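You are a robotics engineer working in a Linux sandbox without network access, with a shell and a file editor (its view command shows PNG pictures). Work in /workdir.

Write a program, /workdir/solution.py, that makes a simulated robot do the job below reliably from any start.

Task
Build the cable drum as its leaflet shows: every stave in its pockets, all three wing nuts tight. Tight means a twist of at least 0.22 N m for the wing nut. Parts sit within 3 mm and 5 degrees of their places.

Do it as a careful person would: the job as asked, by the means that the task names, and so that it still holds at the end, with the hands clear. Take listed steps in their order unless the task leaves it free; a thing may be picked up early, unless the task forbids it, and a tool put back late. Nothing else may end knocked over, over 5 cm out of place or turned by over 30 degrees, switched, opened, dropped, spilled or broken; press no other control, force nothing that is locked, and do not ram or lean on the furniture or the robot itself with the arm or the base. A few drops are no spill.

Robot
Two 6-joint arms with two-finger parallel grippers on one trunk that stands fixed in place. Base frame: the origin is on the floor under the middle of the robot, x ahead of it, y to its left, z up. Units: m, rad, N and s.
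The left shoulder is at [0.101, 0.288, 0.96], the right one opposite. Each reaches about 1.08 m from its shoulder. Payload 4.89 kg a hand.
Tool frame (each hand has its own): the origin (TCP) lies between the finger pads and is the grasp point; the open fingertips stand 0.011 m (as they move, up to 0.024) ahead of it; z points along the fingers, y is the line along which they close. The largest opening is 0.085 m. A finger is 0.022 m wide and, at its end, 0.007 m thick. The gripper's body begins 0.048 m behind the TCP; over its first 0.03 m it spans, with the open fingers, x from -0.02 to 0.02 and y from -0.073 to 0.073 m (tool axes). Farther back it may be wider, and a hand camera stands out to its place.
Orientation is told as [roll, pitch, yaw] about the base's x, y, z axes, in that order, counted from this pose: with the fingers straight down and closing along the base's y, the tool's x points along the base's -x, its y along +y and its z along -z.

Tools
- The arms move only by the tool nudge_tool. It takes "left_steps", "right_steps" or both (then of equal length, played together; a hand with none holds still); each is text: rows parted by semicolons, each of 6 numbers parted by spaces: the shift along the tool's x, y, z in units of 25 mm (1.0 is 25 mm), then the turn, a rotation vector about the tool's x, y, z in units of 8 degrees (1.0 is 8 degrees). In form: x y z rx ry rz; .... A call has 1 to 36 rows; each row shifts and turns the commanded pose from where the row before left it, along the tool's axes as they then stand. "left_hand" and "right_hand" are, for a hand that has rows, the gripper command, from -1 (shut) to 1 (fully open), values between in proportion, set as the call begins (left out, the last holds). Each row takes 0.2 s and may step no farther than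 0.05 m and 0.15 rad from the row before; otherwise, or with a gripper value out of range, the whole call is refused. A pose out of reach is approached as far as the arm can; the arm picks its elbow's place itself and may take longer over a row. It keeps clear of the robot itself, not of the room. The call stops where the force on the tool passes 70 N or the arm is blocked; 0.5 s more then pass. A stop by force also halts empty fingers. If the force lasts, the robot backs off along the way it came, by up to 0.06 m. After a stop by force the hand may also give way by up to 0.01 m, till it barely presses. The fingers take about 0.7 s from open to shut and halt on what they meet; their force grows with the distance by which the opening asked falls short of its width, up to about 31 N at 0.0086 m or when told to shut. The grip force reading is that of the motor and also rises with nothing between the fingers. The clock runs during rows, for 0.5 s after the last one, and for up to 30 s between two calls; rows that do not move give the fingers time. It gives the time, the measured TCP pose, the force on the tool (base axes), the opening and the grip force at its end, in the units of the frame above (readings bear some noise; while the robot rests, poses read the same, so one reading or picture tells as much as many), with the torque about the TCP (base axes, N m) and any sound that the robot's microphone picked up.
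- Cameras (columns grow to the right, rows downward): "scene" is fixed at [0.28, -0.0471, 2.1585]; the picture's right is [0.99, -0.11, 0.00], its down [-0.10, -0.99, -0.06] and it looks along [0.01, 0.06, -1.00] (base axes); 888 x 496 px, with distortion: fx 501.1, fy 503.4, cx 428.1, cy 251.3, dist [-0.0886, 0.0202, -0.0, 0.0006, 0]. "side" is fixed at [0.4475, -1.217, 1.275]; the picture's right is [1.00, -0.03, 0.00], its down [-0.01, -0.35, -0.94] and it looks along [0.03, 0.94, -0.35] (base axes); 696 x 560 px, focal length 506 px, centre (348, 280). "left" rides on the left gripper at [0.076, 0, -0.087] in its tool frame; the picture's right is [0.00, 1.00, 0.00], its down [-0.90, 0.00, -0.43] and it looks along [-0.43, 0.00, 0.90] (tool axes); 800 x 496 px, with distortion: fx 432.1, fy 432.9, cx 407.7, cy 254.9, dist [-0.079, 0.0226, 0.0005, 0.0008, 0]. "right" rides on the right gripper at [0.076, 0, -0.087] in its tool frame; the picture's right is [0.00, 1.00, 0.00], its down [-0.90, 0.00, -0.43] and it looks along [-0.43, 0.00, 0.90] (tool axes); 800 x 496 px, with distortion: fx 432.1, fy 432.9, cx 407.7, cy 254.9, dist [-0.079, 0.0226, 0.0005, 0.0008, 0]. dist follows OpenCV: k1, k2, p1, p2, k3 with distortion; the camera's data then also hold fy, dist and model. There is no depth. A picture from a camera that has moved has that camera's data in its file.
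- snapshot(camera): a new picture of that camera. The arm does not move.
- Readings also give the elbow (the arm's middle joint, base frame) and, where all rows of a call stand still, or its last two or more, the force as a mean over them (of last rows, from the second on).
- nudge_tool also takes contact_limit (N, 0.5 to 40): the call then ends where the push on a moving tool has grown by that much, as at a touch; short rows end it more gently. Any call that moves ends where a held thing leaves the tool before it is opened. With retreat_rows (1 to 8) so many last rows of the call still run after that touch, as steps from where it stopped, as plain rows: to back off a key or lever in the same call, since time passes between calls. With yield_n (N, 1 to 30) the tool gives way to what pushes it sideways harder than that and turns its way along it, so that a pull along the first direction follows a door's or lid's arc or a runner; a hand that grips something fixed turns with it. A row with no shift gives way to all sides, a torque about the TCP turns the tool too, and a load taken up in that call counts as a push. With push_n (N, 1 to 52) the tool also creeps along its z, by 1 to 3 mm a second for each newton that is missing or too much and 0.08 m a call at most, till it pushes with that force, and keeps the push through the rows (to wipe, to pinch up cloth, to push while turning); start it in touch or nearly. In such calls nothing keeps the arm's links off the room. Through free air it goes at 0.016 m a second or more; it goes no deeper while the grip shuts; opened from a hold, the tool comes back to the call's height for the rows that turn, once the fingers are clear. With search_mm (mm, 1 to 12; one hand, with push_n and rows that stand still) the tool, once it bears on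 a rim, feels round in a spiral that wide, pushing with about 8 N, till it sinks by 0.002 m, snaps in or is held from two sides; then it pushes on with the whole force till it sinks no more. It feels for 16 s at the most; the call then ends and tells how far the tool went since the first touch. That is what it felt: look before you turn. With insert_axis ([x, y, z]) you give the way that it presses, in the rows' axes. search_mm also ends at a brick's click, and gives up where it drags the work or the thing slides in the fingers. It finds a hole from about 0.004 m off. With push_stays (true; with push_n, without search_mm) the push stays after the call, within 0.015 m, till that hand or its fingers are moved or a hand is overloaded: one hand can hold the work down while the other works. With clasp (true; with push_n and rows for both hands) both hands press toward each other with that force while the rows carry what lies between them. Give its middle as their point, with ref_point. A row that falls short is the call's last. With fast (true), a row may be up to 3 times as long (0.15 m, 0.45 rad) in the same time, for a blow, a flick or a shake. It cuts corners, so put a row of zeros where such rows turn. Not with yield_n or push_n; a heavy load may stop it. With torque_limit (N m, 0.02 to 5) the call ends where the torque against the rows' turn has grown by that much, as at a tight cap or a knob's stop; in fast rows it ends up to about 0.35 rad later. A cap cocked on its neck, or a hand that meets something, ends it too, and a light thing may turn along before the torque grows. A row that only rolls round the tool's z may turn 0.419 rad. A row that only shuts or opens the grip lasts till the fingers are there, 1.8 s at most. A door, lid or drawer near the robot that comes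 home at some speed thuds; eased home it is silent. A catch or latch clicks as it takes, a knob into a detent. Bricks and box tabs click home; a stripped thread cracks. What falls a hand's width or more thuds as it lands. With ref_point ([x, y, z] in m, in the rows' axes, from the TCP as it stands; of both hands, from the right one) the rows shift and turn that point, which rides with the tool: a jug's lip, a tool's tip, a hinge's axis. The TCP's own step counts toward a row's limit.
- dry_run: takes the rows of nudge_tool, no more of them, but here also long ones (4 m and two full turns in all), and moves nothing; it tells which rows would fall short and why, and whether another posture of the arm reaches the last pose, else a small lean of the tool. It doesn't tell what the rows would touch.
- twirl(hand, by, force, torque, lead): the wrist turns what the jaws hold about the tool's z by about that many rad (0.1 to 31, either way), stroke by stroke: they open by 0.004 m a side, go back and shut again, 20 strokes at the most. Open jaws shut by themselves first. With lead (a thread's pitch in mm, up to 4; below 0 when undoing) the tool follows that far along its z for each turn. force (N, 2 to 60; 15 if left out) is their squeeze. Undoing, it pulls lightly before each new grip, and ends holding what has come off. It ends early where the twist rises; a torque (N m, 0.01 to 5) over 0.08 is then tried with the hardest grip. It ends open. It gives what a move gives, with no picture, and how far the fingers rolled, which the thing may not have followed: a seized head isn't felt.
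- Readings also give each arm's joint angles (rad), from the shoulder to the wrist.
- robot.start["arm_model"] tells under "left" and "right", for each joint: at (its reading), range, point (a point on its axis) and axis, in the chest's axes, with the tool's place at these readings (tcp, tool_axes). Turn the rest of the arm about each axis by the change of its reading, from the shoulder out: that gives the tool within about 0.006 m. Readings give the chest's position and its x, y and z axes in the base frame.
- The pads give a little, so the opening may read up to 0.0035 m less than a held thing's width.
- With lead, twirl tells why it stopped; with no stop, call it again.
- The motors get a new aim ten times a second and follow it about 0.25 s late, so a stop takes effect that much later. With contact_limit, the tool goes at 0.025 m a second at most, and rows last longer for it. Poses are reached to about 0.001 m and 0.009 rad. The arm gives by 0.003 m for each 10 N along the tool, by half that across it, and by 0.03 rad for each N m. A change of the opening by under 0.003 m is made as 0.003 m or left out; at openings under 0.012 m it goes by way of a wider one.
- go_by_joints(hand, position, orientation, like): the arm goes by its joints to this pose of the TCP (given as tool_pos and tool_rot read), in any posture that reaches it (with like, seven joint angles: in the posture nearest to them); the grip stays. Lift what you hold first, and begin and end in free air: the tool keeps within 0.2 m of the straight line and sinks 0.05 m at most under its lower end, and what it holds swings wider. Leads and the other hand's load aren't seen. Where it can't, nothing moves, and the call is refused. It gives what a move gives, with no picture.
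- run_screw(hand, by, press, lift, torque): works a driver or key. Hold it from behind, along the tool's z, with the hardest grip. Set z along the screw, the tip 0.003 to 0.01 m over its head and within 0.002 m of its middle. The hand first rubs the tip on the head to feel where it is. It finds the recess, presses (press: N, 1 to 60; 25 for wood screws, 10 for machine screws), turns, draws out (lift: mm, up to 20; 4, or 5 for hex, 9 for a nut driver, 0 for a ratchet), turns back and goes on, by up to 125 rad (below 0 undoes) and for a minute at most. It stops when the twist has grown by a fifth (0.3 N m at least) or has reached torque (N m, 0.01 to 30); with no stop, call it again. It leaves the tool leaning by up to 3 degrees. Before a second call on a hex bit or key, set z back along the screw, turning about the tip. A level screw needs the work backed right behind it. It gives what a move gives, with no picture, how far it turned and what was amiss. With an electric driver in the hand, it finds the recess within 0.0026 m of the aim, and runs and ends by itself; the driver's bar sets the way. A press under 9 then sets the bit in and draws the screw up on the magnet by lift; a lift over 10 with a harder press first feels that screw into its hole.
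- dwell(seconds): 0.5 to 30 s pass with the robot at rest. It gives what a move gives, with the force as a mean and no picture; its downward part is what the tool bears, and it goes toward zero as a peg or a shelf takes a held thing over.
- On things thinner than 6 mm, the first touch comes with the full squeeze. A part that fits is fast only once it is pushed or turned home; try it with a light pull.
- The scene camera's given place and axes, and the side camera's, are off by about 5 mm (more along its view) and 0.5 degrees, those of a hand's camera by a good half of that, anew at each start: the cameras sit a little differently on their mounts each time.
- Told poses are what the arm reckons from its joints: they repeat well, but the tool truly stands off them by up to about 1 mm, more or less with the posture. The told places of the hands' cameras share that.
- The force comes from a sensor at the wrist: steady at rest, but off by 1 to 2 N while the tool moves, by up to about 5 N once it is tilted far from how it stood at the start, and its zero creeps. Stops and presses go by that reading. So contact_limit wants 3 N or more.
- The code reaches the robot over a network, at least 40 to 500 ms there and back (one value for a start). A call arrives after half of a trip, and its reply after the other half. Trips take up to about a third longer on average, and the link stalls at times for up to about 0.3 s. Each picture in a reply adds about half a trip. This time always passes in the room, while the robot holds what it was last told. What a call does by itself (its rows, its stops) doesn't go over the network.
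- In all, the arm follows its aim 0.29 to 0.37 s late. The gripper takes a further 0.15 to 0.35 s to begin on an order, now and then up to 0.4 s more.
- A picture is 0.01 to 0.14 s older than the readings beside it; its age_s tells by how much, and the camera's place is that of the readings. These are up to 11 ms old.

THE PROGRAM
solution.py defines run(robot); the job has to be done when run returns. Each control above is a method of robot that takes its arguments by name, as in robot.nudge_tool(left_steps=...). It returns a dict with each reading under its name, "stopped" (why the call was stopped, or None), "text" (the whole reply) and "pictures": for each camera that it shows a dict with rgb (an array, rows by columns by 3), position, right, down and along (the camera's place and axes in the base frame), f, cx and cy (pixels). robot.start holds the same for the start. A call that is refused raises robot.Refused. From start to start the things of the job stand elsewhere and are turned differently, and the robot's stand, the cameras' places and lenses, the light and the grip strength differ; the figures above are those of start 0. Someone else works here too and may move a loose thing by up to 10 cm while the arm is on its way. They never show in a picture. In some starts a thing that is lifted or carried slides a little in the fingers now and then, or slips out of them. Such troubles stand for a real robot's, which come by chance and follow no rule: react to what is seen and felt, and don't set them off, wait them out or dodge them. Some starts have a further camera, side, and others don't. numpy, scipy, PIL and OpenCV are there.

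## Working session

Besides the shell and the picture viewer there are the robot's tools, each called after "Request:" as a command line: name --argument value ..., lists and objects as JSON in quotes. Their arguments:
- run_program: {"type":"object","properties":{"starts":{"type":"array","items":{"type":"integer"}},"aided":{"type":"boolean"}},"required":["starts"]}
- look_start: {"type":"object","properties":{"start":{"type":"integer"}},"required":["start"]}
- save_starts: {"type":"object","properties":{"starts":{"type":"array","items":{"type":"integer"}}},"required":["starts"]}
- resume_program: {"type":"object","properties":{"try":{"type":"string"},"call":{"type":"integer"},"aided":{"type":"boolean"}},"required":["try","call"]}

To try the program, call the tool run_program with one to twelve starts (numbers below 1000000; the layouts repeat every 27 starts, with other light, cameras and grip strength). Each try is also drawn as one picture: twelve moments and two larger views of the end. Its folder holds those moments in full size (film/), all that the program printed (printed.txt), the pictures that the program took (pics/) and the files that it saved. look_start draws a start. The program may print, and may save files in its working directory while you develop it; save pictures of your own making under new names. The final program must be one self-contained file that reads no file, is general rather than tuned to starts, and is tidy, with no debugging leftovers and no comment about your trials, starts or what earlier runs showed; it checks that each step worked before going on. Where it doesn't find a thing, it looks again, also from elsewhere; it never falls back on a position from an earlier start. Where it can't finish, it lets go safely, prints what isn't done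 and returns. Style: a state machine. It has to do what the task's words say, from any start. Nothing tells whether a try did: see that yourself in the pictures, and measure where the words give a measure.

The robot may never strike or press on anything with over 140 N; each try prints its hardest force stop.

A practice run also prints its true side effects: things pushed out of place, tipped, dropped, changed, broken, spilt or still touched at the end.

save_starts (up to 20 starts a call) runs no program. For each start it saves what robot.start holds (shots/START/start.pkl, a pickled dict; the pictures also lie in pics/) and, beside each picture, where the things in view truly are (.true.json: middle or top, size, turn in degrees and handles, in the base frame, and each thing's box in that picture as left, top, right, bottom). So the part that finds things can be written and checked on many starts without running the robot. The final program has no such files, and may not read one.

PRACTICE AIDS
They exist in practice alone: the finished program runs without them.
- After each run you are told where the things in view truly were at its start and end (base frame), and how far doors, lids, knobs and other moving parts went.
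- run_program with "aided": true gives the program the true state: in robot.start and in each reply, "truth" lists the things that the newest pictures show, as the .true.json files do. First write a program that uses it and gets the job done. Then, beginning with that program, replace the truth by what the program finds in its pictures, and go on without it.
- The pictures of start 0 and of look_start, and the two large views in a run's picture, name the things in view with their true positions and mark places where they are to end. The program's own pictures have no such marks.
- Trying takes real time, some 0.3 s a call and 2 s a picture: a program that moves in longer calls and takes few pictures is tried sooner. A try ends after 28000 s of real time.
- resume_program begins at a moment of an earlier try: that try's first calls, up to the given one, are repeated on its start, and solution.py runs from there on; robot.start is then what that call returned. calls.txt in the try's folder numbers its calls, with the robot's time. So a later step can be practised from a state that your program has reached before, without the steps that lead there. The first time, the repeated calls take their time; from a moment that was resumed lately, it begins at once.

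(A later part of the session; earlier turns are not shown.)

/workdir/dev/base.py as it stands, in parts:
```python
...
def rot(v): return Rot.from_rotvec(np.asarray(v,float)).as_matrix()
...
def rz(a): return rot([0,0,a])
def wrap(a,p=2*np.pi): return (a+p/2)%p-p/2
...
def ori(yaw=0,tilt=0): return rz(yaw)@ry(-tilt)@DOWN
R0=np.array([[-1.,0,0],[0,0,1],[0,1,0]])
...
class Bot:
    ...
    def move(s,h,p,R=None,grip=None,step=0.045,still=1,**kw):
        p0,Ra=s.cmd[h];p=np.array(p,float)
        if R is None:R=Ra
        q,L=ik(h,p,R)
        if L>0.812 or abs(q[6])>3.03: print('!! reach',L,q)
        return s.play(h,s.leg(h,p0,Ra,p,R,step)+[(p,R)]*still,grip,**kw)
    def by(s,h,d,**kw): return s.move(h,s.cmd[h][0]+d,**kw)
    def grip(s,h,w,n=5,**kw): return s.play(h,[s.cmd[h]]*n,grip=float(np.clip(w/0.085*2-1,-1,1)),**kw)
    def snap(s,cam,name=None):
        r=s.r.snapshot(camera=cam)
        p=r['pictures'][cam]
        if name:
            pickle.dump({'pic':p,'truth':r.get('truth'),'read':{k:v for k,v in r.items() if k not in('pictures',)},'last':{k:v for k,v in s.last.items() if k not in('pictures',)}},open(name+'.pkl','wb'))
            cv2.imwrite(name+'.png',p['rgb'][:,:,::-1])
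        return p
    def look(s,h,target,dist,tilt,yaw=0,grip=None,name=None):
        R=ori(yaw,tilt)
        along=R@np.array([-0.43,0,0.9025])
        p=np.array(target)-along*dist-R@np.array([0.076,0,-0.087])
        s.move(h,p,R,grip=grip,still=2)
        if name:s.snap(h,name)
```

```bash
cd /workdir; cat > dev/mont.py <<'E'
import sys,cv2,numpy as np
d=sys.argv[1];cols=int(sys.argv[2]);sc=float(sys.argv[3]);names=sys.argv[4:]
ims=[]
for n in names:
    crop=None
    if ':' in n: n,c=n.split(':');crop=list(map(int,c.split(',')))
    i=cv2.imread(f'{d}/{n}'+('' if n.endswith('.png') else '.png'))
    if crop:i=i[crop[1]:crop[3],crop[0]:crop[2]]
    i=cv2.resize(i,None,fx=sc,fy=sc,interpolation=cv2.INTER_CUBIC if sc>1 else cv2.INTER_AREA)
    cv2.putText(i,n[-22:],(3,14),0,0.5,(0,255,255),1);ims.append(i)
H=max(i.shape[0] for i in ims);W=max(i.shape[1] for i in ims)
ims=[cv2.copyMakeBorder(i,0,H-i.shape[0],0,W-i.shape[1],0) for i in ims]
while len(ims)%cols:ims.append(ims[0]*0)
cv2.imwrite('/workdir/v/a.png',np.vstack([np.hstack(ims[k:k+cols]) for k in range(0,len(ims),cols)]))
E
python3 dev/mont.py runs/004_start0 3 2 nut0:300,160,520,350 nut1:300,160,520,350 nut2:300,160,520,350 nut3:300,160,520,350 nut4:300,160,520,350 w1:300,160,520,350; cp v/a.png v/b.png; python3 dev/mont.py runs/004_start0 2 1 fR1 bolt0 st1 top2
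```

```text
(no output)
```

View /workdir/v/b.png

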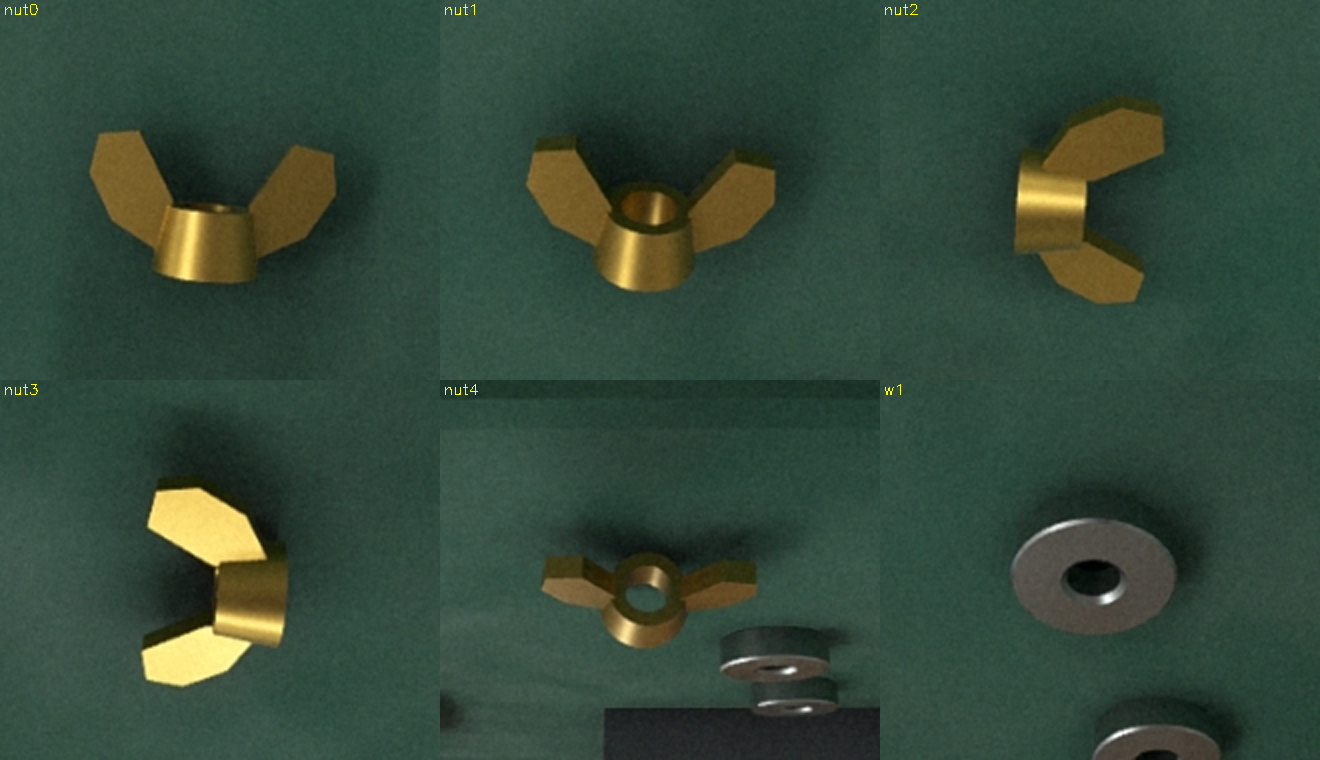

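View /workdir/v/a.png

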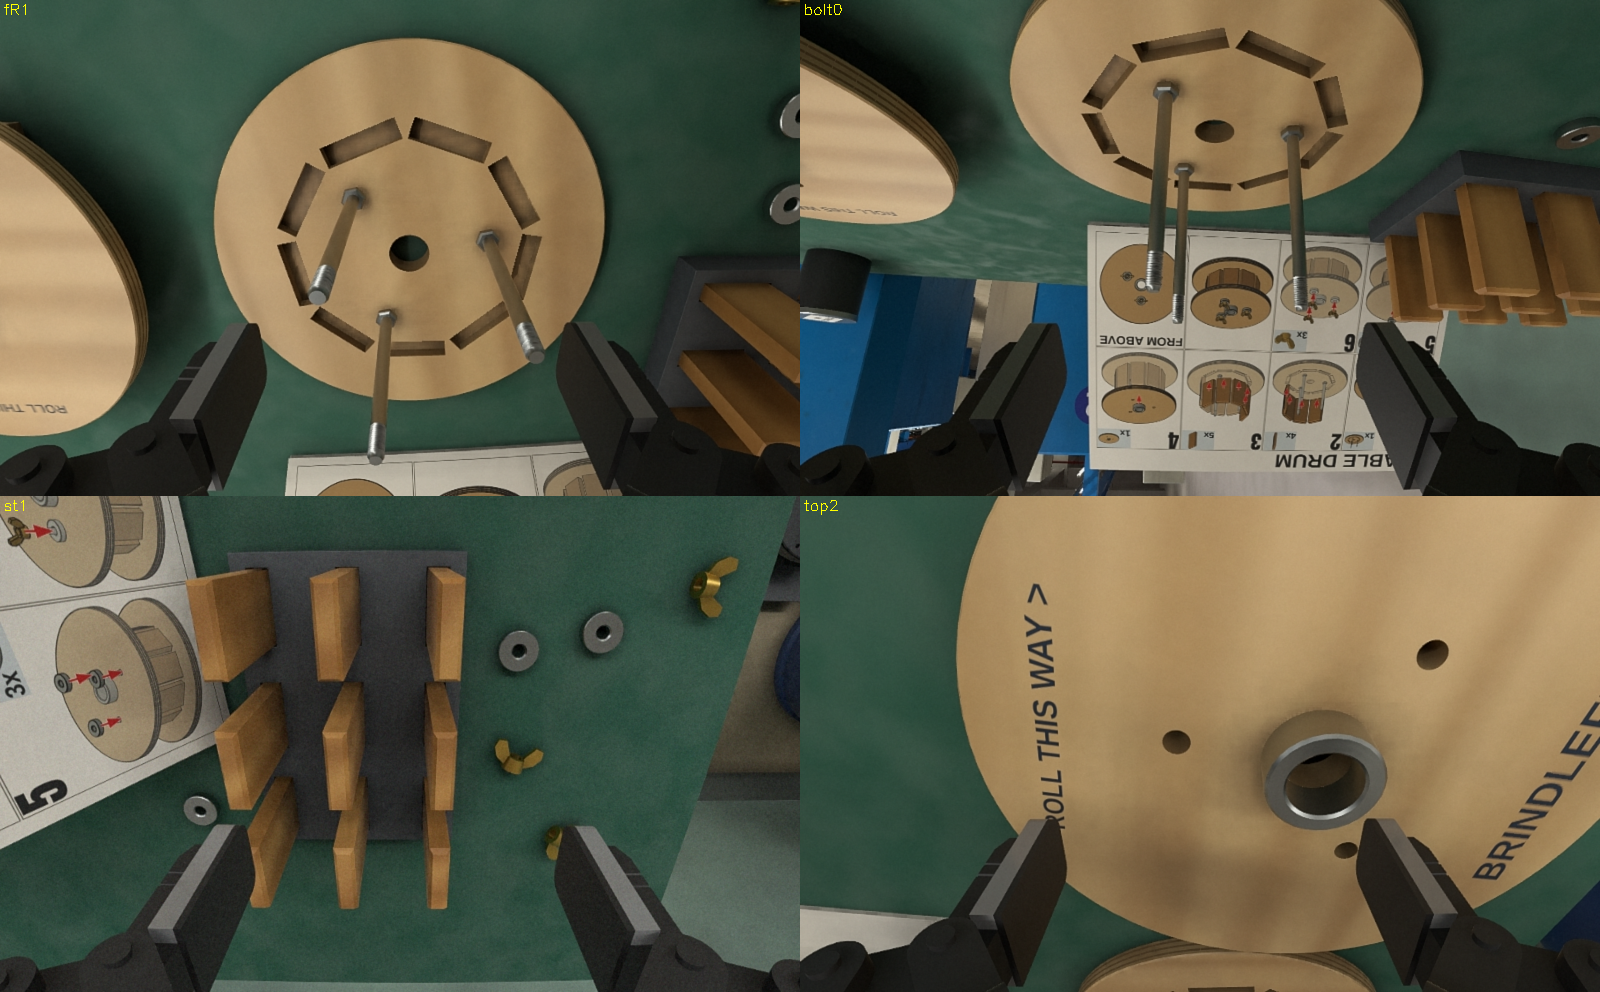

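```bash
cd /workdir; cat > dev/vis0.py <<'E'
from scipy.optimize import least_squares
class View:
    def __init__(s,pic,fix=np.zeros(6)):
        s.rgb=pic['rgb'];s.img=cv2.GaussianBlur(s.rgb.astype(np.float32),(0,0),0.7)
        s.p0=np.array(pic['position'],float)
        U,_,V=np.linalg.svd(np.array([pic['right'],pic['down'],pic['along']],float).T);s.R0=U@V
        s.f=np.array([pic['f'],pic.get('fy',pic['f'])]);s.c=np.array([pic['cx'],pic['cy']],float);s.d=np.array(pic.get('dist',np.zeros(5)),float)
        s.mount(fix)
    def mount(s,fix): s.p=s.p0+s.R0@fix[:3];s.R=s.R0@rot(fix[3:])
    def project(s,P):
        q=(np.asarray(P)-s.p)@s.R;x=q[...,0]/q[...,2];y=q[...,1]/q[...,2];r=x*x+y*y;k1,k2,p1,p2,k3=s.d
        g=1+r*(k1+r*(k2+r*k3))
        return np.stack([x*g+2*p1*x*y+p2*(r+2*x*x),y*g+p1*(r+2*y*y)+2*p2*x*y],-1)*s.f+s.c
    def ray(s,px):
        K=np.array([[s.f[0],0,s.c[0]],[0,s.f[1],s.c[1]],[0,0,1]])
        u=cv2.undistortPoints(np.asarray(px,float).reshape(-1,1,2),K,s.d).reshape(-1,2)
        return np.c_[u,np.ones(len(u))]@s.R.T
    def plane(s,px,z):
        d=s.ray(px);return s.p+d*((z-s.p[2])/d[:,2])[:,None]
    def sample(s,px,img=None):
        px=px.astype(np.float32);return cv2.remap(s.img if img is None else img,px[...,0],px[...,1],cv2.INTER_LINEAR,borderValue=0)
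    def ortho(s,c,half,res,U=(0,-1,0),V=(-1,0,0)):
        g=np.arange(-half,half+res/2,res);P=np.array(c)+g[None,:,None]*np.array(U)+g[:,None,None]*np.array(V)
        return s.sample(s.project(P),s.rgb)
def load(n,fix=np.zeros(6)): return View(pickle.load(open(n+'.pkl','rb'))['pic'],fix)
def edges(v,P,Q,reach,chan):
    a=v.project(P);n=v.project(Q)-a;t=n/np.linalg.norm(n,axis=1)[:,None];n=np.c_[t[:,1],-t[:,0]]
    return a,t,n
E
cat > /tmp/ba.py <<'E'
exec(open('/workdir/dev/base.py').read());exec(open('/workdir/dev/vis0.py').read())
vs=[load(f'/workdir/runs/004_start0/fR{i}') for i in range(8)]
def model(x,y,z,yaw,rp,L,W,Ro,Rh):
    P=[];T=[];O=[]
    for k in range(9):
        a=yaw+k*2*np.pi/9;e=np.array([np.cos(a),np.sin(a),0]);t=np.array([-e[1],e[0],0])
        for sg in(1,-1):
            for u in np.linspace(-0.85,0.85,9):P.append(e*(rp+sg*W/2)+t*u*L/2);T.append(t);O.append(sg*e)
            for u in (-0.4,0,0.4):P.append(e*(rp+u*W/2)+t*sg*L/2);T.append(e);O.append(sg*t)
    for r,n,sg in((Ro,90,-1),(Rh,20,1)):
        for a in np.arange(n)*2*np.pi/n:
            e=np.array([np.cos(a),np.sin(a),0]);P.append(e*r);T.append([-e[1],e[0],0]);O.append(sg*e)
    return np.array(P)+[x,y,z],np.array(T),np.array(O)
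x=np.r_[np.zeros(6),0.794,-0.058,0.756,np.radians(12-90+20),0.075,0.047,0.013,0.125,0.0125]
best=[]
for yw in np.radians(np.arange(0,40,2)):
    x[9]=yw;P,T,O=model(*x[6:]);v=vs[1];best.append((v.sample(v.project(P+O*0.002)[None])[...,0]-v.sample(v.project(P-O*0.002)[None])[...,0]).mean())
x[9]=np.radians(2*np.argmax(best))
for reach in (10,6,3,2,2):
    obs=[]
    for v in vs:
        v.mount(x[:6]);P,T,O=model(*x[6:]);a=v.project(P);t=v.project(P+T*1e-4)-a;t/=np.linalg.norm(t,axis=1)[:,None];n=np.c_[t[:,1],-t[:,0]]
        n*=np.sign(((v.project(P+O*1e-4)-a)*n).sum(1))[:,None]
        s=np.arange(-reach-2,reach+2.01,0.5)
        pr=np.mean([v.sample(a[:,None]+s[None,:,None]*n[:,None]+k*t[:,None])[...,0] for k in(-1,0,1)],0)
        g=pr[:,2:]-pr[:,:-2];s=s[1:-1];j=g[:,2:-2].argmax(1)+2;i=np.arange(len(j))
        d=(g[i,j-1]-g[i,j+1])/(2*(g[i,j-1]-2*g[i,j]+g[i,j+1])-1e-6);off=s[j]+0.5*np.clip(d,-1,1)
        ok=(g[i,j]>6)&(a>5).all(1)&(a<[795,490]).all(1)
        obs.append((ok,a+n*off[:,None],n))
    def res(x):
        P=model(*x[6:])[0];r=[]
        for v,(ok,b,n) in zip(vs,obs): v.mount(x[:6]);r.append(((v.project(P)-b)*n).sum(1)[ok])
        return np.concatenate(r)
    o=least_squares(res,x,loss='cauchy',f_scale=max(0.4,reach/5),x_scale=1e-3);x=o.x
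    print(reach,(x[:6]*1000).round(2),(x[6:]*1000).round(2),np.degrees(x[9]),np.median(abs(o.fun)),len(o.fun))
for v,(ok,b,n) in zip(vs,obs):
    f=lambda y:((v.project(model(*y,*x[10:])[0])-b)*n).sum(1)[ok]
    o=least_squares(f,x[6:10],loss='cauchy',f_scale=0.4,x_scale=1e-3);print(((o.x-x[6:10])*1000).round(2),np.median(abs(o.fun)).round(2),ok.sum())
np.save('/tmp/fixR.npy',x[:6])
E
python3 /tmp/ba.py
```

```text
10 [-1.8   0.39 -5.06  1.49  4.18 -1.25] [794.52 -57.42 754.82  37.06  75.85  47.34  12.99 126.02  12.84] 2.123473517988006 0.18802256460255473 2556
6 [-1.76  0.42 -4.5   1.49  4.08 -0.99] [794.53 -57.4  754.89  37.    75.69  47.23  12.96 125.75  12.86] 2.1200319051735446 0.16869060539581732 2544
3 [-1.79  0.41 -4.4   1.37  4.16 -0.76] [794.55 -57.39 754.96  36.91  75.66  47.2   12.95 125.65  12.85] 2.1145017143038776 0.15497809227937748 2525
2 [-1.83  0.38 -4.73  1.32  4.3  -0.74] [794.55 -57.38 754.97  36.97  75.74  47.25  12.96 125.77  12.86] 2.1179631529995064 0.14886100113560316 2520
2 [-1.82  0.38 -4.75  1.32  4.25 -0.72] [794.55 -57.38 754.97  36.94  75.75  47.25  12.96 125.78  12.87] 2.116581468600854 0.1491075810209473 2520
[ 0.12 -0.06 -0.24  0.17] 0.09 321
[-0.3  -0.09  0.37 -0.24] 0.12 312
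[-0.11 -0.14  0.48  0.41] 0.12 318
[ 0.15 -0.05 -0.35  0.28] 0.11 316
[0.06 0.07 0.17 0.48] 0.11 317
[-0.23 -0.    0.19 -1.07] 0.1 312
[ 0.12 -0.26 -0.27 -0.2 ] 0.14 313
[-0.07 -0.26 -0.4   0.23] 0.12 311
```

```bash
cd /workdir; sed -i 's/return np.concatenate(r)/return np.concatenate(r+[np.full(400,(x[13]-0.125)*3000)])/' /tmp/ba.py; sed -i "s/for reach in (10,6,3,2,2)/for reach in (10,6,3,2)/" /tmp/ba.py; python3 /tmp/ba.py | sed -n 4,12p; cat > /tmp/o.py <<'E'
exec(open('/workdir/dev/base.py').read());exec(open('/workdir/dev/vis0.py').read())
fix=np.load('/tmp/fixR.npy');D='/workdir/runs/004_start0/'
# bolt tips and top flange
v0,v1,v2=[load(D+f'top{i}',fix) for i in range(3)]
def circ(vs,c,r,sg,ch=0,reach=4):
    x=np.r_[c,r];a=np.arange(60)*np.pi/30;E=np.c_[np.cos(a),np.sin(a),0*a]
    for reach in (reach,reach/2,2,1.5):
        obs=[]
        for v in vs:
            A=v.project(x[:3]+E*x[3]);t=v.project(x[:3]+E@rz(0.01).T*x[3])-A;t/=np.linalg.norm(t,axis=1)[:,None];n=np.c_[t[:,1],-t[:,0]]
            n*=sg*np.sign(((v.project(x[:3]+E*(x[3]+1e-4))-A)*n).sum(1))[:,None]
            s=np.arange(-reach-2,reach+2.01,0.5);pr=v.sample(A[:,None]+s[None,:,None]*n[:,None])[...,ch]
            g=pr[:,2:]-pr[:,:-2];s=s[1:-1];j=g[:,2:-2].argmax(1)+2;i=np.arange(len(j))
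            d=(g[i,j-1]-g[i,j+1])/(2*(g[i,j-1]-2*g[i,j]+g[i,j+1])-1e-6);off=s[j]+0.5*np.clip(d,-1,1)
            obs.append(((g[i,j]>6)&(A>5).all(1)&(A<[795,490]).all(1),A+n*off[:,None],n))
        o=least_squares(lambda x:np.concatenate([((v.project(x[:3]+E*x[3])-b)*n).sum(1)[ok] for v,(ok,b,n) in zip(vs,obs)]),x,loss='cauchy',f_scale=max(.4,reach/4),x_scale=1e-3);x=o.x
    return x*1000,np.median(abs(o.fun))
c,e=circ([v0,v1,v2],[0.81,-0.355,0.783],0.125,-1,reach=8);print(c,e)
for a in (0,120,240):
    h,e=circ([v0,v1,v2],c[:3]/1000+0.052*np.array([np.cos(np.radians(a)),np.sin(np.radians(a)),0]),0.0047,1,reach=6);d=h-c;print(h,e,np.hypot(*d[:2]),np.degrees(np.arctan2(d[1],d[0])))
print(circ([v0,v1,v2],[0.81,-0.355,0.799],0.0128,1))
print(circ([v0,v1,v2],[0.81,-0.355,0.799],0.0195,1))
b=load(D+'bolt0',fix)
ims=[v1.ortho([0.81,-0.355,0.799],0.03,0.00015)]
C=np.array([0.7945,-0.0574,0.755])
for a in (222.1,102.1):
    p=C+0.052*np.array([np.cos(np.radians(a)),np.sin(np.radians(a)),0]);p[2]=0.85
    d=p-b.p;d[2]=0;d/=np.linalg.norm(d)
    ims.append(b.ortho(p,0.03,0.00015,np.cross(d,[0,0,1]),(0,0,-1)))
im=np.hstack(ims)
for k in range(0,1203,401):
  for j in range(13): cv2.line(im,(k+int(j*33.33),0),(k+int(j*33.33),8),(255,255,0));cv2.line(im,(k,int(j*33.33)),(k+8,int(j*33.33)),(255,255,0))
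cv2.imwrite('/workdir/v/a.png',im[:,:,::-1])
E
python3 /tmp/o.py
```

```text
2 [-1.82  0.42 -2.91  1.39  4.31 -0.79] [794.55 -57.38 755.02  37.04  75.27  46.95  12.88 125.    12.79] 2.1224369484870325 0.12258054386857585 2921
[ 0.09 -0.05 -0.09  0.13] 0.08 321
[-0.24 -0.08  0.24 -0.23] 0.12 312
[-0.11 -0.14  0.51  0.43] 0.12 318
[ 0.15 -0.04 -0.32  0.33] 0.12 316
[0.06 0.08 0.19 0.48] 0.11 317
[-0.27  0.    0.22 -1.13] 0.1 312
[ 0.15 -0.29 -0.32 -0.15] 0.15 314
[-0.09 -0.32 -0.48  0.2 ] 0.11 311
[ 810.1709 -354.9111  783.3141  124.8104] 0.3814055501215533
[ 860.3755 -355.0578  782.9928    4.8906] 0.1958270498956089 50.20474234748268 -0.16741665828403857
[ 784.7173 -311.7809  783.3312    4.8453] 0.1389152021820681 50.08100659841221 120.54733626946971
[ 784.9692 -399.0499  782.9985    4.8842] 0.23782153771927572 50.826707296177425 -119.72487082731092
(array([ 810.3017, -355.7845,  798.2416,   13.4918]), np.float64(0.6047606553648901))
(array([ 810.1823, -355.7423,  799.8992,   19.1549]), np.float64(0.41498985927680787))
```

View /workdir/v/a.png

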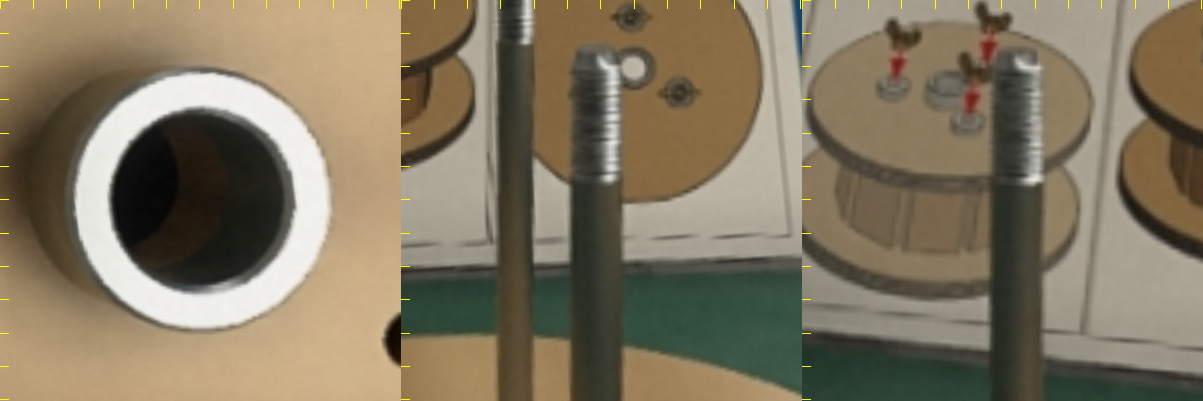

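```bash
cd /workdir; df -h . | tail -1; cat > dev/vis1.py <<'E'
def ring(n):
    a=np.arange(n)*2*np.pi/n;return np.c_[np.cos(a),np.sin(a),0*a]
def flange_edges():
    P=[];T=[];O=[]
    for e in ring(9):
        t=np.array([-e[1],e[0],0])
        for sg in(1,-1):
            for u in np.linspace(-0.85,0.85,9):P.append(e*(.0753+sg*.00645)+t*u*.0235);T.append(t);O.append(sg*e)
            for u in (-0.4,0,0.4):P.append(e*(.0753+u*.0065)+t*sg*.0235);T.append(e);O.append(sg*t)
    for r,n,sg in((.125,90,-1),(.0128,20,1)):
        for e in ring(n):P.append(e*r);T.append([-e[1],e[0],0]);O.append(sg*e)
    return np.array(P),np.array(T),np.array(O)
FE=flange_edges()
def seek(v,P,T,O,reach,img):
    a=v.project(P);t=v.project(P+T*1e-4)-a;t/=np.linalg.norm(t,axis=1)[:,None];n=np.c_[t[:,1],-t[:,0]]
    n*=np.sign(((v.project(P+O*1e-4)-a)*n).sum(1))[:,None]
    s=np.arange(-reach-2,reach+2.01,0.5)
    pr=np.mean([v.sample(a[:,None]+s[None,:,None]*n[:,None]+k*t[:,None],img) for k in(-1,0,1)],0)
    g=pr[:,2:]-pr[:,:-2];s=s[1:-1];j=g[:,2:-2].argmax(1)+2;i=np.arange(len(j))
    d=(g[i,j-1]-g[i,j+1])/(2*(g[i,j-1]-2*g[i,j]+g[i,j+1])-1e-6);off=s[j]+0.5*np.clip(d,-1,1)
    return (g[i,j]>6)&(a>5).all(1)&(a<[795,490]).all(1),a+n*off[:,None],n
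def fit_flange(vs,x,fix,calib=False,reaches=(10,6,3,2)):
    y=np.r_[x,fix] if calib else np.array(x,float)
    for reach in reaches:
        obs=[];R=rz(y[3])
        for v in vs:
            v.mount(y[4:] if calib else fix);obs.append(seek(v,FE[0]@R.T+y[:3],FE[1]@R.T,FE[2]@R.T,reach,v.img[...,0].copy()))
        def res(y):
            P=FE[0]@rz(y[3]).T+y[:3];r=[]
            for v,(ok,b,n) in zip(vs,obs):
                if calib:v.mount(y[4:])
                r.append(((v.project(P)-b)*n).sum(1)[ok])
            return np.concatenate(r)
        o=least_squares(res,y,loss='cauchy',f_scale=max(0.4,reach/5),x_scale=1e-3);y=o.x
    print('flange',(y*1000).round(2),np.median(abs(o.fun)).round(2),(abs(o.fun)<1).sum())
    return y
def coarse(v,c):
    best=[];red=v.img[...,0].copy()
    G=[(dx,dy,yw) for dx in np.arange(-.021,.022,.003) for dy in np.arange(-.021,.022,.003) for yw in np.radians(np.arange(0,40,2))]
    for dx,dy,yw in G:
        R=rz(yw);P=FE[0][::3]@R.T+c+[dx,dy,0];O=FE[2][::3]@R.T
        best.append((v.sample(v.project(P+O*0.003)[None],red)-v.sample(v.project(P-O*0.003)[None],red)).mean())
    g=G[np.argmax(best)];return np.r_[c+[g[0],g[1],0],g[2]]
E
cat dev/base.py dev/vis0.py dev/vis1.py > dev/lib.py; sed -i 's/s.cmd\[h\]=s.pose(h) if s.last\[.stopped.\] else (p,R)/s.cmd[h]=s.pose(h)/' dev/lib.py
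cat dev/lib.py > solution.py; cat >> solution.py <<'E'
def run(robot):
    b=Bot(robot);d=np.radians
    t0=time.time()
    tr=robot.start['truth'];F=[t for t in tr if t['name'].startswith('bolted')][0];S=[t['centre'] for t in tr if t['name']=='drum stave']
    C=np.array(F['centre']);C[2]=0.755;Y=d(F['yaw'])
    b.move('left',[0.55,0.35,1.1],ori());print('real',time.time()-t0)
    bolts=[C+0.0503*np.array([np.cos(a),np.sin(a),0]) for a in Y+d(90)+np.arange(3)*d(120)]
    goal=np.array([0.72,-0.02,0.755]);u=(goal-C)/np.linalg.norm(goal-C)
    B=max(bolts,key=lambda p:p@u);e=B-C;yaw=wrap(np.arctan2(e[1],e[0])+np.pi/2,np.pi)
    b.move('right',[B[0],B[1],0.93],ori(yaw),grip=-0.3);print('real',time.time()-t0)
    b.move('right',[B[0],B[1],0.848],contact_limit=8);print('real',time.time()-t0)
    b.grip('right',0,1);print('real',time.time()-t0)
    b.snap('right','boltgrip');print('real',time.time()-t0)
    b.by('right',goal-C,step=0.015);print('real',time.time()-t0)
    b.grip('right',0.03,1)
    b.by('right',[0,0,0.1])
    b.move('right',[0.55,-0.4,1.05],ori(),grip=1);print('real',time.time()-t0)
    vs=[]
    for yaw,tilt,dist in [(60,5,0.28),(0,-10,0.3),(-40,30,0.28),(-100,5,0.28)]:
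        b.look('left',goal,dist,d(tilt),d(yaw));vs.append(View(b.snap('left')))
    x=fit_flange(vs,coarse(vs[1],goal),np.zeros(6),True);fix=x[4:];x=x[:4]
    print('real',time.time()-t0)
    for k in range(9):
        s=np.array(S[k]);R=ori(d(90))
        b.move('left',[s[0],s[1],0.9],R,grip=-0.3)
        if k<2:b.snap('left','pre%d'%k)
        b.move('left',[s[0],s[1],0.846])
        b.grip('left',0,1)
        b.by('left',[0,0,0.03])
        a=x[3]+k*d(40);e=np.array([np.cos(a),np.sin(a),0]);P=x[:3]+0.0753*e
        b.move('left',[s[0]-0.04,s[1],0.985])
        if k<2:b.snap('left','hand%d'%k)
        yaw=wrap(a+np.pi/2-d(30),np.pi)+d(30)
        b.move('left',[P[0],P[1],0.985],ori(yaw))
        b.move('left',[P[0],P[1],0.865],ori(yaw),still=2)
        v=View(b.snap('left','hover%d'%k));x=fit_flange([v],x,fix,reaches=(4,2))
        a=x[3]+k*d(40);e=np.array([np.cos(a),np.sin(a),0]);P=x[:3]+0.0753*e
        b.move('left',[P[0],P[1],0.858],ori(yaw))
        b.move('left',[P[0],P[1],0.84],ori(yaw),step=0.003,contact_limit=8)
        b.grip('left',0.026,1)
        b.by('left',[0,0,0.07])
        print('real',time.time()-t0)
    b.look('left',goal+[0,0,0.09],0.22,d(-10),0,grip=1,name='done0')
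    b.look('left',goal+[0,0,0.09],0.22,d(10),d(-60),name='done1')
    b.move('left',[0.55,0.35,1.1],ori())
    pickle.dump((x,fix),open('state.pk','wb'))
E
```

```text
/dev/vda        252G  1.7G   80G   3% /
```

Request:
run_program --starts '[0,17]' --aided true

```text
start 0: the program ran to its end; ended at 210 s after 134 calls; force stops 0; side effects: none; picture: runs/005_start0/film.png
truly, at the start (base frame, m): bolted drum flange middle [0.794, -0.058, 0.806], turned 12.0 degrees; bushed drum flange middle [0.81, -0.355, 0.783], turned -90.0 degrees; drum stave middle [0.82, 0.163, 0.796], turned -90.0 degrees; drum stave middle [0.82, 0.235, 0.796], turned -90.0 degrees; drum stave middle [0.82, 0.307, 0.796], turned -90.0 degrees; drum stave middle [0.875, 0.163, 0.796], turned -90.0 degrees; drum stave middle [0.875, 0.235, 0.796], turned -90.0 degrees; drum stave middle [0.875, 0.307, 0.796], turned -90.0 degrees; drum stave middle [0.93, 0.163, 0.796], turned -90.0 degrees; drum stave middle [0.93, 0.235, 0.796], turned -90.0 degrees; drum stave middle [0.93, 0.307, 0.796], turned -90.0 degrees; thick washer middle [0.706, 0.179, 0.744], turned -144.0 degrees; thick washer middle [0.762, 0.193, 0.744], turned 95.0 degrees; thick washer middle [1.008, 0.323, 0.744], turned -87.0 degrees; wing nut middle [0.756, 0.272, 0.748], turned -17.0 degrees; wing nut middle [0.708, 0.351, 0.748], turned -126.0 degrees
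truly, at the end (base frame, m): bolted drum flange middle [0.735, -0.014, 0.806], turned 27.0 degrees; bushed drum flange middle [0.81, -0.355, 0.783], turned -90.0 degrees; drum stave middle [0.807, 0.008, 0.797], turned -73.0 degrees; drum stave middle [0.776, 0.049, 0.797], turned 147.0 degrees; drum stave middle [0.726, 0.06, 0.797], turned -172.0 degrees; drum stave middle [0.68, 0.037, 0.797], turned -133.0 degrees; drum stave middle [0.659, -0.01, 0.797], turned -93.0 degrees; drum stave middle [0.675, -0.059, 0.797], turned 127.0 degrees; drum stave middle [0.719, -0.087, 0.797], turned 167.0 degrees; drum stave middle [0.769, -0.08, 0.797], turned -153.0 degrees; drum stave middle [0.804, -0.043, 0.797], turned -113.0 degrees; thick washer middle [0.706, 0.179, 0.744], turned -144.0 degrees; thick washer middle [0.762, 0.193, 0.744], turned 95.0 degrees; thick washer middle [1.008, 0.323, 0.744], turned -87.0 degrees; wing nut middle [0.756, 0.272, 0.748], turned -17.0 degrees; wing nut middle [0.708, 0.351, 0.748], turned -126.0 degrees
ommanded pose now lies on the row's line, as far along as the tool got t 180.7
l -> [ 0.7686 -0.0799  0.8475] err mm [ 0.2  1.2 -0.1] mrad [0. 0. 0.] F [-0.2, -0.4, -0.4] T [0.05, -0.03, 0.02] w 0.026 0.0 None t 182.0
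l -> [ 0.7688 -0.0787  0.9174] err mm [ 0.2 -0.6  0.2] mrad [ 7.  5. -0.] F [0.4, -0.3, -0.5] T [0.04, 0.06, 0.0] w 0.026 0.0 None t 183.2
real 495.4299101829529
l -> [0.93  0.307 0.9  ] err mm [-1.1  0.9 -0.1] mrad [2. 2. 3.] F [0.7, -0.3, -0.6] T [0.05, 0.09, 0.0] w 0.03 0.0 None t 186.1
l -> [0.93  0.307 0.846] err mm [-0.1 -0.7 -0.2] mrad [ 2.  0. -1.] F [0.7, -0.1, -0.1] T [0.01, 0.11, 0.01] w 0.03 0.0 None t 187.4
l -> [0.9299 0.3063 0.8458] err mm [0. 0. 0.] mrad [0. 0. 0.] F [1.0, -0.3, 0.0] T [0.05, 0.12, 0.0] w 0.012 31.0 None t 188.8
l -> [0.9299 0.3063 0.8758] err mm [-0.3  0.   0.1] mrad [0. 0. 0.] F [0.5, -0.6, -0.4] T [0.08, 0.08, 0.0] w 0.012 30.7 None t 189.9
l -> [0.89  0.307 0.985] err mm [-0.4  0.6 -0.4] mrad [0. 0. 0.] F [0.4, -0.5, -1.3] T [0.08, 0.06, 0.0] w 0.012 31.4 None t 191.3
l -> [ 0.8038 -0.041   0.985 ] err mm [ 0.3 -0.3  1.3] mrad [-4. -6.  7.] F [0.5, -0.1, -0.1] T [0.01, 0.08, 0.0] w 0.012 30.8 None t 193.9
l -> [ 0.8038 -0.041   0.865 ] err mm [-0.1  0.3  0.6] mrad [ 0.  0. -0.] F [0.5, -0.5, -0.7] T [0.07, 0.06, 0.0] w 0.012 31.0 None t 195.6
flange [734.75 -12.85 755.82 306.7 ] 0.18 91
l -> [ 0.8044 -0.0416  0.858 ] err mm [ 0.4 -0.3 -0.3] mrad [ 0.  0. -0.] F [0.7, -0.2, -0.4] T [0.03, 0.1, 0.01] w 0.012 30.7 None t 196.8
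l -> [ 0.8044 -0.0416  0.84  ] err mm [-0.5 -1.1  6.9] mrad [-7. -0. -2.] F [0.4, -0.7, -0.1] T [-0.02, 0.09, 0.01] w 0.012 30.8 stopped in row 7 (left hand): the force on the tool changed by as much as was asked; the commanded pose now lies on the row's line, as far along as the tool got t 198.8
l -> [ 0.8039 -0.0427  0.8469] err mm [0. 0. 0.] mrad [ 0.  1. -0.] F [0.6, -0.4, -0.4] T [0.05, 0.08, 0.01] w 0.026 0.0 None t 200.1
l -> [ 0.8039 -0.0427  0.9169] err mm [ 0.   0.  -0.3] mrad [-0. -1.  0.] F [0.3, -0.5, -0.8] T [0.06, 0.05, 0.01] w 0.026 0.1 None t 201.4
real 550.1291086673737
l -> [ 0.7211 -0.02    0.9581] err mm [0.3 0.3 0. ] mrad [2. 3. 3.] F [0.0, 0.0, -0.6] T [0.02, -0.01, -0.02] w 0.0852 0.1 None t 204.2
l -> [0.7012 0.0126 0.9516] err mm [ 0.  -0.  -0.3] mrad [ 1. -3. -3.] F [0.0, -0.2, -0.7] T [0.03, -0.02, 0.02] w 0.0852 0.1 None t 207.0
l -> [0.55 0.35 1.1 ] err mm [ 0.1  0.4 -0.9] mrad [-5. -4. -2.] F [0.4, -0.6, -0.9] T [0.1, 0.04, 0.01] w 0.0852 0.0 None t 209.8

start 17: the program ran to its end; ended at 212 s after 134 calls; force stops 0; side effects: none; picture: runs/005_start17/film.png
truly, at the start (base frame, m): bolted drum flange middle [0.8, -0.023, 0.806], turned -97.0 degrees; bushed drum flange middle [0.81, -0.355, 0.783], turned -90.0 degrees; drum stave middle [0.82, 0.163, 0.796], turned -90.0 degrees; drum stave middle [0.82, 0.235, 0.796], turned -90.0 degrees; drum stave middle [0.82, 0.307, 0.796], turned -90.0 degrees; drum stave middle [0.875, 0.163, 0.796], turned -90.0 degrees; drum stave middle [0.875, 0.235, 0.796], turned -90.0 degrees; drum stave middle [0.875, 0.307, 0.796], turned -90.0 degrees; drum stave middle [0.93, 0.163, 0.796], turned -90.0 degrees; drum stave middle [0.93, 0.235, 0.796], turned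 -90.0 degrees; drum stave middle [0.93, 0.307, 0.796], turned -90.0 degrees; thick washer middle [0.691, 0.43, 0.744], turned -96.0 degrees; thick washer middle [0.712, 0.273, 0.744], turned -68.0 degrees; thick washer middle [0.729, 0.346, 0.744], turned 20.0 degrees; wing nut middle [0.625, -0.046, 0.748], turned 61.0 degrees; wing nut middle [0.872, 0.404, 0.748], turned -23.0 degrees
truly, at the end (base frame, m): bolted drum flange middle [0.733, -0.033, 0.806], turned -116.0 degrees; bushed drum flange middle [0.81, -0.355, 0.783], turned -90.0 degrees; drum stave middle [0.795, 0.008, 0.797], turned 124.0 degrees; drum stave middle [0.753, 0.038, 0.797], turned 164.0 degrees; drum stave middle [0.702, 0.035, 0.797], turned -156.0 degrees; drum stave middle [0.665, -0.001, 0.797], turned -116.0 degrees; drum stave middle [0.66, -0.052, 0.797], turned -76.0 degrees; drum stave middle [0.688, -0.094, 0.797], turned 144.0 degrees; drum stave middle [0.738, -0.109, 0.797], turned -176.0 degrees; drum stave middle [0.785, -0.088, 0.797], turned -136.0 degrees; drum stave middle [0.807, -0.042, 0.797], turned -96.0 degrees; thick washer middle [0.691, 0.43, 0.744], turned -96.0 degrees; thick washer middle [0.712, 0.273, 0.744], turned -68.0 degrees; thick washer middle [0.729, 0.346, 0.744], turned 20.0 degrees; wing nut middle [0.599, -0.046, 0.748], turned 96.0 degrees; wing nut middle [0.872, 0.404, 0.748], turned -23.0 degrees
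  0.8536] err mm [-0.8 -0.4  0.1] mrad [-7.  7. -0.] F [-0.1, 0.2, 0.4] T [-0.05, 0.01, 0.01] w 0.026 0.1 None t 184.4
l -> [ 0.784  -0.0889  0.9237] err mm [0.3 0.1 0.1] mrad [-1. -2.  0.] F [-0.9, 0.2, -0.1] T [-0.03, -0.1, 0.01] w 0.026 0.1 None t 185.6
real 496.18980073928833
l -> [0.93  0.307 0.9  ] err mm [-2.2  0.3 -0.5] mrad [-3. -0.  5.] F [-0.3, -0.5, -0.1] T [0.08, -0.04, 0.02] w 0.03 0.0 None t 188.5
l -> [0.93  0.307 0.846] err mm [-0.1  0.7  0.4] mrad [ 1.  0. -2.] F [0.2, -0.1, -0.4] T [0.0, 0.03, 0.02] w 0.03 0.1 None t 189.7
l -> [0.9299 0.3077 0.8464] err mm [0.  0.  0.2] mrad [ 0. -2.  0.] F [-0.3, 0.2, 0.0] T [-0.02, -0.03, 0.03] w 0.012 28.5 None t 191.0
l -> [0.9299 0.3077 0.8766] err mm [ 0.  -0.3 -0.2] mrad [0. 0. 0.] F [0.2, -0.3, -0.4] T [0.04, 0.03, 0.0] w 0.012 29.3 None t 192.0
l -> [0.89  0.307 0.985] err mm [ 0.5 -1.   0.6] mrad [0. 0. 0.] F [-0.9, 0.3, -0.4] T [-0.05, -0.1, 0.0] w 0.012 28.7 None t 193.5
!! reach 0.8128930067659139 [0.401  1.1398 0.     0.2008 1.3406 1.5708 1.871 ]
l -> [ 0.8066 -0.0421  0.985 ] err mm [ 0.6 -0.4 -1.9] mrad [0. 3. 1.] F [-0.4, 0.6, -0.7] T [-0.1, -0.06, 0.02] w 0.012 28.9 None t 195.9
l -> [ 0.8066 -0.0421  0.865 ] err mm [-0.   0.6  0.4] mrad [0. 2. 1.] F [-0.6, -0.4, -0.5] T [0.05, -0.07, 0.02] w 0.012 29.2 None t 197.5
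flange [731.94 -34.8  755.27 595.58] 0.26 64
l -> [ 0.8068 -0.0425  0.858 ] err mm [0.4 0.2 0. ] mrad [0. 2. 1.] F [-0.3, -0.4, -0.1] T [0.05, -0.02, 0.03] w 0.012 28.5 None t 198.7
l -> [ 0.8068 -0.0425  0.84  ] err mm [0.4 1.2 7.5] mrad [ 3. -3. -1.] F [-0.5, 2.0, 1.3] T [-0.08, -0.06, 0.0] w 0.012 28.7 stopped in row 7 (left hand): the force on the tool changed by as much as was asked; the commanded pose now lies on the row's line, as far along as the tool got t 200.6
l -> [ 0.8072 -0.0413  0.8475] err mm [ 0.4 -1.   0.1] mrad [0. 0. 0.] F [-0.3, 0.5, -0.2] T [-0.08, -0.04, 0.02] w 0.026 0.1 None t 201.8
l -> [ 0.8076 -0.0423  0.9176] err mm [-1.2 -0.1  0.3] mrad [-0. -2. -0.] F [-0.3, -0.1, -0.3] T [0.02, -0.03, 0.0] w 0.026 0.0 None t 203.1
real 549.2303538322449
l -> [ 0.7211 -0.02    0.9581] err mm [0.4 0.5 0.2] mrad [-2. -1.  0.] F [-0.6, -0.4, -0.1] T [0.07, -0.08, -0.02] w 0.0852 0.0 None t 206.3
l -> [0.7012 0.0126 0.9516] err mm [ 0.5 -0.3 -0.2] mrad [ 2.  3. -4.] F [0.1, -0.4, -0.3] T [0.03, 0.02, 0.02] w 0.0852 0.1 None t 209.1
l -> [0.55 0.35 1.1 ] err mm [-0.9 -0.5 -0.9] mrad [-4.  0.  0.] F [-0.7, 0.5, -0.5] T [-0.08, -0.08, 0.01] w 0.0852 0.0 None t 211.8
```

```bash
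cd /workdir; ls runs; cut -c1-190 runs/005*/printed.txt | head -52
```

```text
003_start0
004_start0
005_start0
005_start17
l -> [0.55 0.35 1.1 ] err mm [-0.2  0.  -0.3] mrad [2. 0. 0.] F [0.2, 0.1, -0.1] T [-0.02, 0.03, -0.01] w 0.0852 0.0 None t 1.5
real 3.1684179306030273
r -> [ 0.7835 -0.0088  0.93  ] err mm [-0.8 -0.  -0.5] mrad [ 3.  1. -3.] F [-0.5, -0.1, -0.1] T [0.01, -0.08, -0.02] w 0.0296 0.1 None t 3.8
real 7.5817859172821045
r -> [ 0.7835 -0.0088  0.848 ] err mm [ 0.9 -0.   0.4] mrad [ 0. -2. -0.] F [-0.7, -0.4, 0.0] T [0.05, -0.1, 0.0] w 0.0296 0.1 None t 7.9
real 15.375914812088013
r -> [ 0.7844 -0.0088  0.8484] err mm [0. 0. 0.] mrad [0. 0. 0.] F [-0.5, -0.5, 0.1] T [0.01, -0.09, 0.01] w 0.0072 30.7 None t 9.2
real 19.6892991065979
real 22.611560821533203
r -> [0.7104 0.0292 0.8484] err mm [ 0.1 -0.  -0.1] mrad [2. 2. 0.] F [0.1, -1.0, -1.4] T [0.13, 0.02, 0.0] w 0.008 30.8 None t 12.2
real 31.045594930648804
r -> [0.7105 0.0292 0.8483] err mm [ 0.  -0.8  0.6] mrad [-5.  1.  2.] F [0.1, -0.7, 0.3] T [0.09, 0.01, -0.01] w 0.0304 0.0 None t 14.5
r -> [0.7105 0.0284 0.9489] err mm [-0.8 -0.1 -0.2] mrad [0. 0. 0.] F [0.5, -0.2, 0.5] T [0.02, 0.06, -0.01] w 0.0304 0.1 None t 16.0
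r -> [ 0.55 -0.4   1.05] err mm [ 0.2  0.1 -0.4] mrad [-1. -0.  2.] F [0.4, -0.2, 0.0] T [0.02, 0.06, -0.01] w 0.0848 0.1 None t 19.0
real 44.08151412010193
l -> [ 0.6907 -0.0708  0.9162] err mm [-0.2  0.   0.4] mrad [-1.  1. -2.] F [-0.5, 0.3, -0.3] T [-0.04, -0.07, 0.0] w 0.0852 0.0 None t 22.3
l -> [ 0.6997 -0.02    0.9452] err mm [ 0.1  0.1 -0.1] mrad [ 0. -4.  3.] F [-0.5, -0.2, -0.2] T [0.04, -0.06, -0.02] w 0.0852 0.1 None t 25.0
l -> [0.6271 0.058  0.8763] err mm [0.5 0.  0.8] mrad [2. 3. 2.] F [0.3, -1.3, -1.6] T [0.08, -0.04, 0.08] w 0.0852 0.1 None t 28.0
l -> [0.7302 0.0378 0.9162] err mm [-0.5  0.3 -0.1] mrad [-4.  1. -4.] F [-0.1, 0.2, -1.0] T [-0.05, -0.01, -0.01] w 0.0852 0.0 None t 30.9
flange [735.08 -11.78 755.1  305.54  -0.1   -1.77   1.84  -6.17   5.11  -6.41] 0.2 1186
real 74.2824170589447
l -> [0.82  0.163 0.9  ] err mm [ 0.  -0.4  0. ] mrad [ 0. -2.  5.] F [-0.4, -0.3, -0.4] T [0.05, -0.07, 0.01] w 0.03 0.0 None t 37.1
l -> [0.82  0.163 0.846] err mm [-0.4  0.4 -0.1] mrad [-0.  2. -2.] F [-0.4, 0.3, 0.0] T [-0.04, -0.07, 0.0] w 0.03 0.1 None t 38.5
l -> [0.8196 0.1634 0.8459] err mm [ 0.  -0.1  0.1] mrad [ 0. -2. -0.] F [-0.2, 0.0, 0.0] T [-0.02, -0.03, 0.0] w 0.012 31.0 None t 40.0
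l -> [0.8196 0.1633 0.876 ] err mm [ 0.1 -0.1 -0.1] mrad [-0.  2.  0.] F [0.2, -0.3, -0.6] T [0.04, 0.03, 0.0] w 0.012 30.9 None t 41.0
l -> [0.78  0.163 0.985] err mm [0.1 0.  0.2] mrad [0. 0. 0.] F [-0.1, 0.0, -0.8] T [-0.01, -0.02, -0.01] w 0.012 30.6 None t 42.5
l -> [0.8069 0.0109 0.985 ] err mm [-0.2 -0.8 -0.6] mrad [ 5.  1. -3.] F [0.0, 0.2, -0.4] T [-0.02, 0.02, 0.0] w 0.012 30.4 None t 44.2
l -> [0.8069 0.0109 0.865 ] err mm [0.4 0.4 0. ] mrad [-4.  2.  6.] F [0.8, -0.1, -0.6] T [0.01, 0.11, 0.0] w 0.012 31.1 None t 45.9
flange [734.93 -12.85 755.53 306.93] 0.15 231
l -> [0.8067 0.0099 0.858 ] err mm [-0.2  0.5  0.6] mrad [-5. -7. -3.] F [-0.6, 0.0, -0.7] T [0.0, -0.09, 0.0] w 0.012 30.6 None t 47.1
l -> [0.8067 0.0099 0.84  ] err mm [ 1.  -1.2  7.3] mrad [ 2.  1. -3.] F [0.2, -0.5, -0.7] T [-0.09, -0.05, -0.04] w 0.012 30.5 stopped in row 8 (left hand): the force on the tool changed by
l -> [0.8077 0.0087 0.8473] err mm [ 0.  -0.1  0. ] mrad [0. 0. 0.] F [-0.3, 0.2, -0.8] T [-0.03, -0.04, 0.0] w 0.026 0.0 None t 50.6
l -> [0.8077 0.0086 0.9173] err mm [-0.3  0.2 -0.5] mrad [0. 0. 0.] F [-0.1, 0.0, -0.7] T [-0.01, -0.01, -0.01] w 0.026 0.2 None t 51.9
real 127.91420841217041
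l -> [0.82  0.235 0.9  ] err mm [-0.1  0.3  0.4] mrad [ 2. -2. -4.] F [0.0, -0.4, -0.5] T [0.07, 0.0, -0.01] w 0.03 0.1 None t 53.9
l -> [0.82  0.235 0.846] err mm [-0.1 -0.2 -0.1] mrad [ 1. -0.  2.] F [-0.4, 0.6, 0.3] T [-0.08, -0.05, 0.0] w 0.03 0.1 None t 55.3
l -> [0.8199 0.2348 0.8459] err mm [ 0.1 -0.1 -0.4] mrad [-0. -2. -0.] F [0.0, 0.0, -0.2] T [-0.01, 0.01, 0.01] w 0.012 30.9 None t 56.8
l -> [0.82   0.2347 0.8755] err mm [ 0.5 -0.1  0.3] mrad [0. 0. 0.] F [0.0, -0.2, -1.1] T [0.04, 0.0, 0.0] w 0.012 31.4 None t 57.8
l -> [0.78  0.235 0.985] err mm [-0.2  0.9  0.1] mrad [0. 2. 0.] F [0.4, -0.6, -1.7] T [0.08, 0.05, -0.02] w 0.012 31.0 None t 59.3
l -> [0.7753 0.0507 0.985 ] err mm [ 0.6 -0.7  0.5] mrad [-3.  4.  4.] F [-0.1, 0.1, -0.7] T [-0.02, 0.0, -0.01] w 0.012 30.8 None t 63.4
l -> [0.7753 0.0507 0.865 ] err mm [0.1 0.5 0.2] mrad [-4. -0. -3.] F [-0.3, 0.0, -0.5] T [0.01, -0.05, 0.01] w 0.012 31.2 None t 65.1
flange [735.02 -12.87 754.58 305.44] 0.17 224
l -> [0.7755 0.0506 0.858 ] err mm [-0.3 -0.6 -0.8] mrad [ 5. -1.  6.] F [0.2, 0.3, -0.2] T [-0.05, 0.03, 0.01] w 0.012 31.0 None t 66.3
l -> [0.7755 0.0506 0.84  ] err mm [ 0.1 -0.2  6.5] mrad [-1. -2. -5.] F [-0.2, -0.4, 0.4] T [-0.11, 0.05, -0.01] w 0.012 30.5 stopped in row 7 (left hand): the force on the tool changed by 
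l -> [0.7756 0.0504 0.8465] err mm [0. 0. 0.] mrad [0. 0. 0.] F [0.0, 0.0, -0.5] T [-0.01, 0.0, 0.01] w 0.026 0.0 None t 69.5
l -> [0.7756 0.0504 0.9165] err mm [ 0.3  0.  -0. ] mrad [0. 0. 0.] F [-0.3, -0.2, -0.7] T [0.03, -0.05, -0.01] w 0.026 0.0 None t 70.8
real 185.02686476707458
l -> [0.82  0.307 0.9  ] err mm [-0.3  0.3 -0.1] mrad [0. 0. 2.] F [0.1, -0.5, -0.9] T [0.07, 0.03, 0.0] w 0.03 0.1 None t 74.8
l -> [0.82  0.307 0.846] err mm [ 0.   0.1 -1. ] mrad [-0.  2. -2.] F [0.0, 0.4, 0.1] T [-0.06, 0.01, 0.0] w 0.03 0.1 None t 76.1
l -> [0.82   0.3071 0.845 ] err mm [ 0.1 -0.1  0.2] mrad [0. 0. 0.] F [0.0, -0.2, 0.6] T [0.03, 0.02, 0.01] w 0.012 30.7 None t 77.5
l -> [0.8201 0.307  0.8752] err mm [-0.1  0.1  0.6] mrad [0. 0. 0.] F [0.0, -0.1, -1.2] T [0.01, 0.01, -0.01] w 0.012 31.1 None t 78.6
l -> [0.78  0.307 0.985] err mm [-0.1 -0.3  0.1] mrad [0. 0. 0.] F [0.4, -0.2, -0.8] T [0.02, 0.06, 0.0] w 0.012 30.7 None t 80.0
```

```bash
cd /workdir; python3 dev/mont.py runs/005_start0 3 0.8 pre0 hand0 hover0 hover4 hover8 done0
```

```text
(no output)
```

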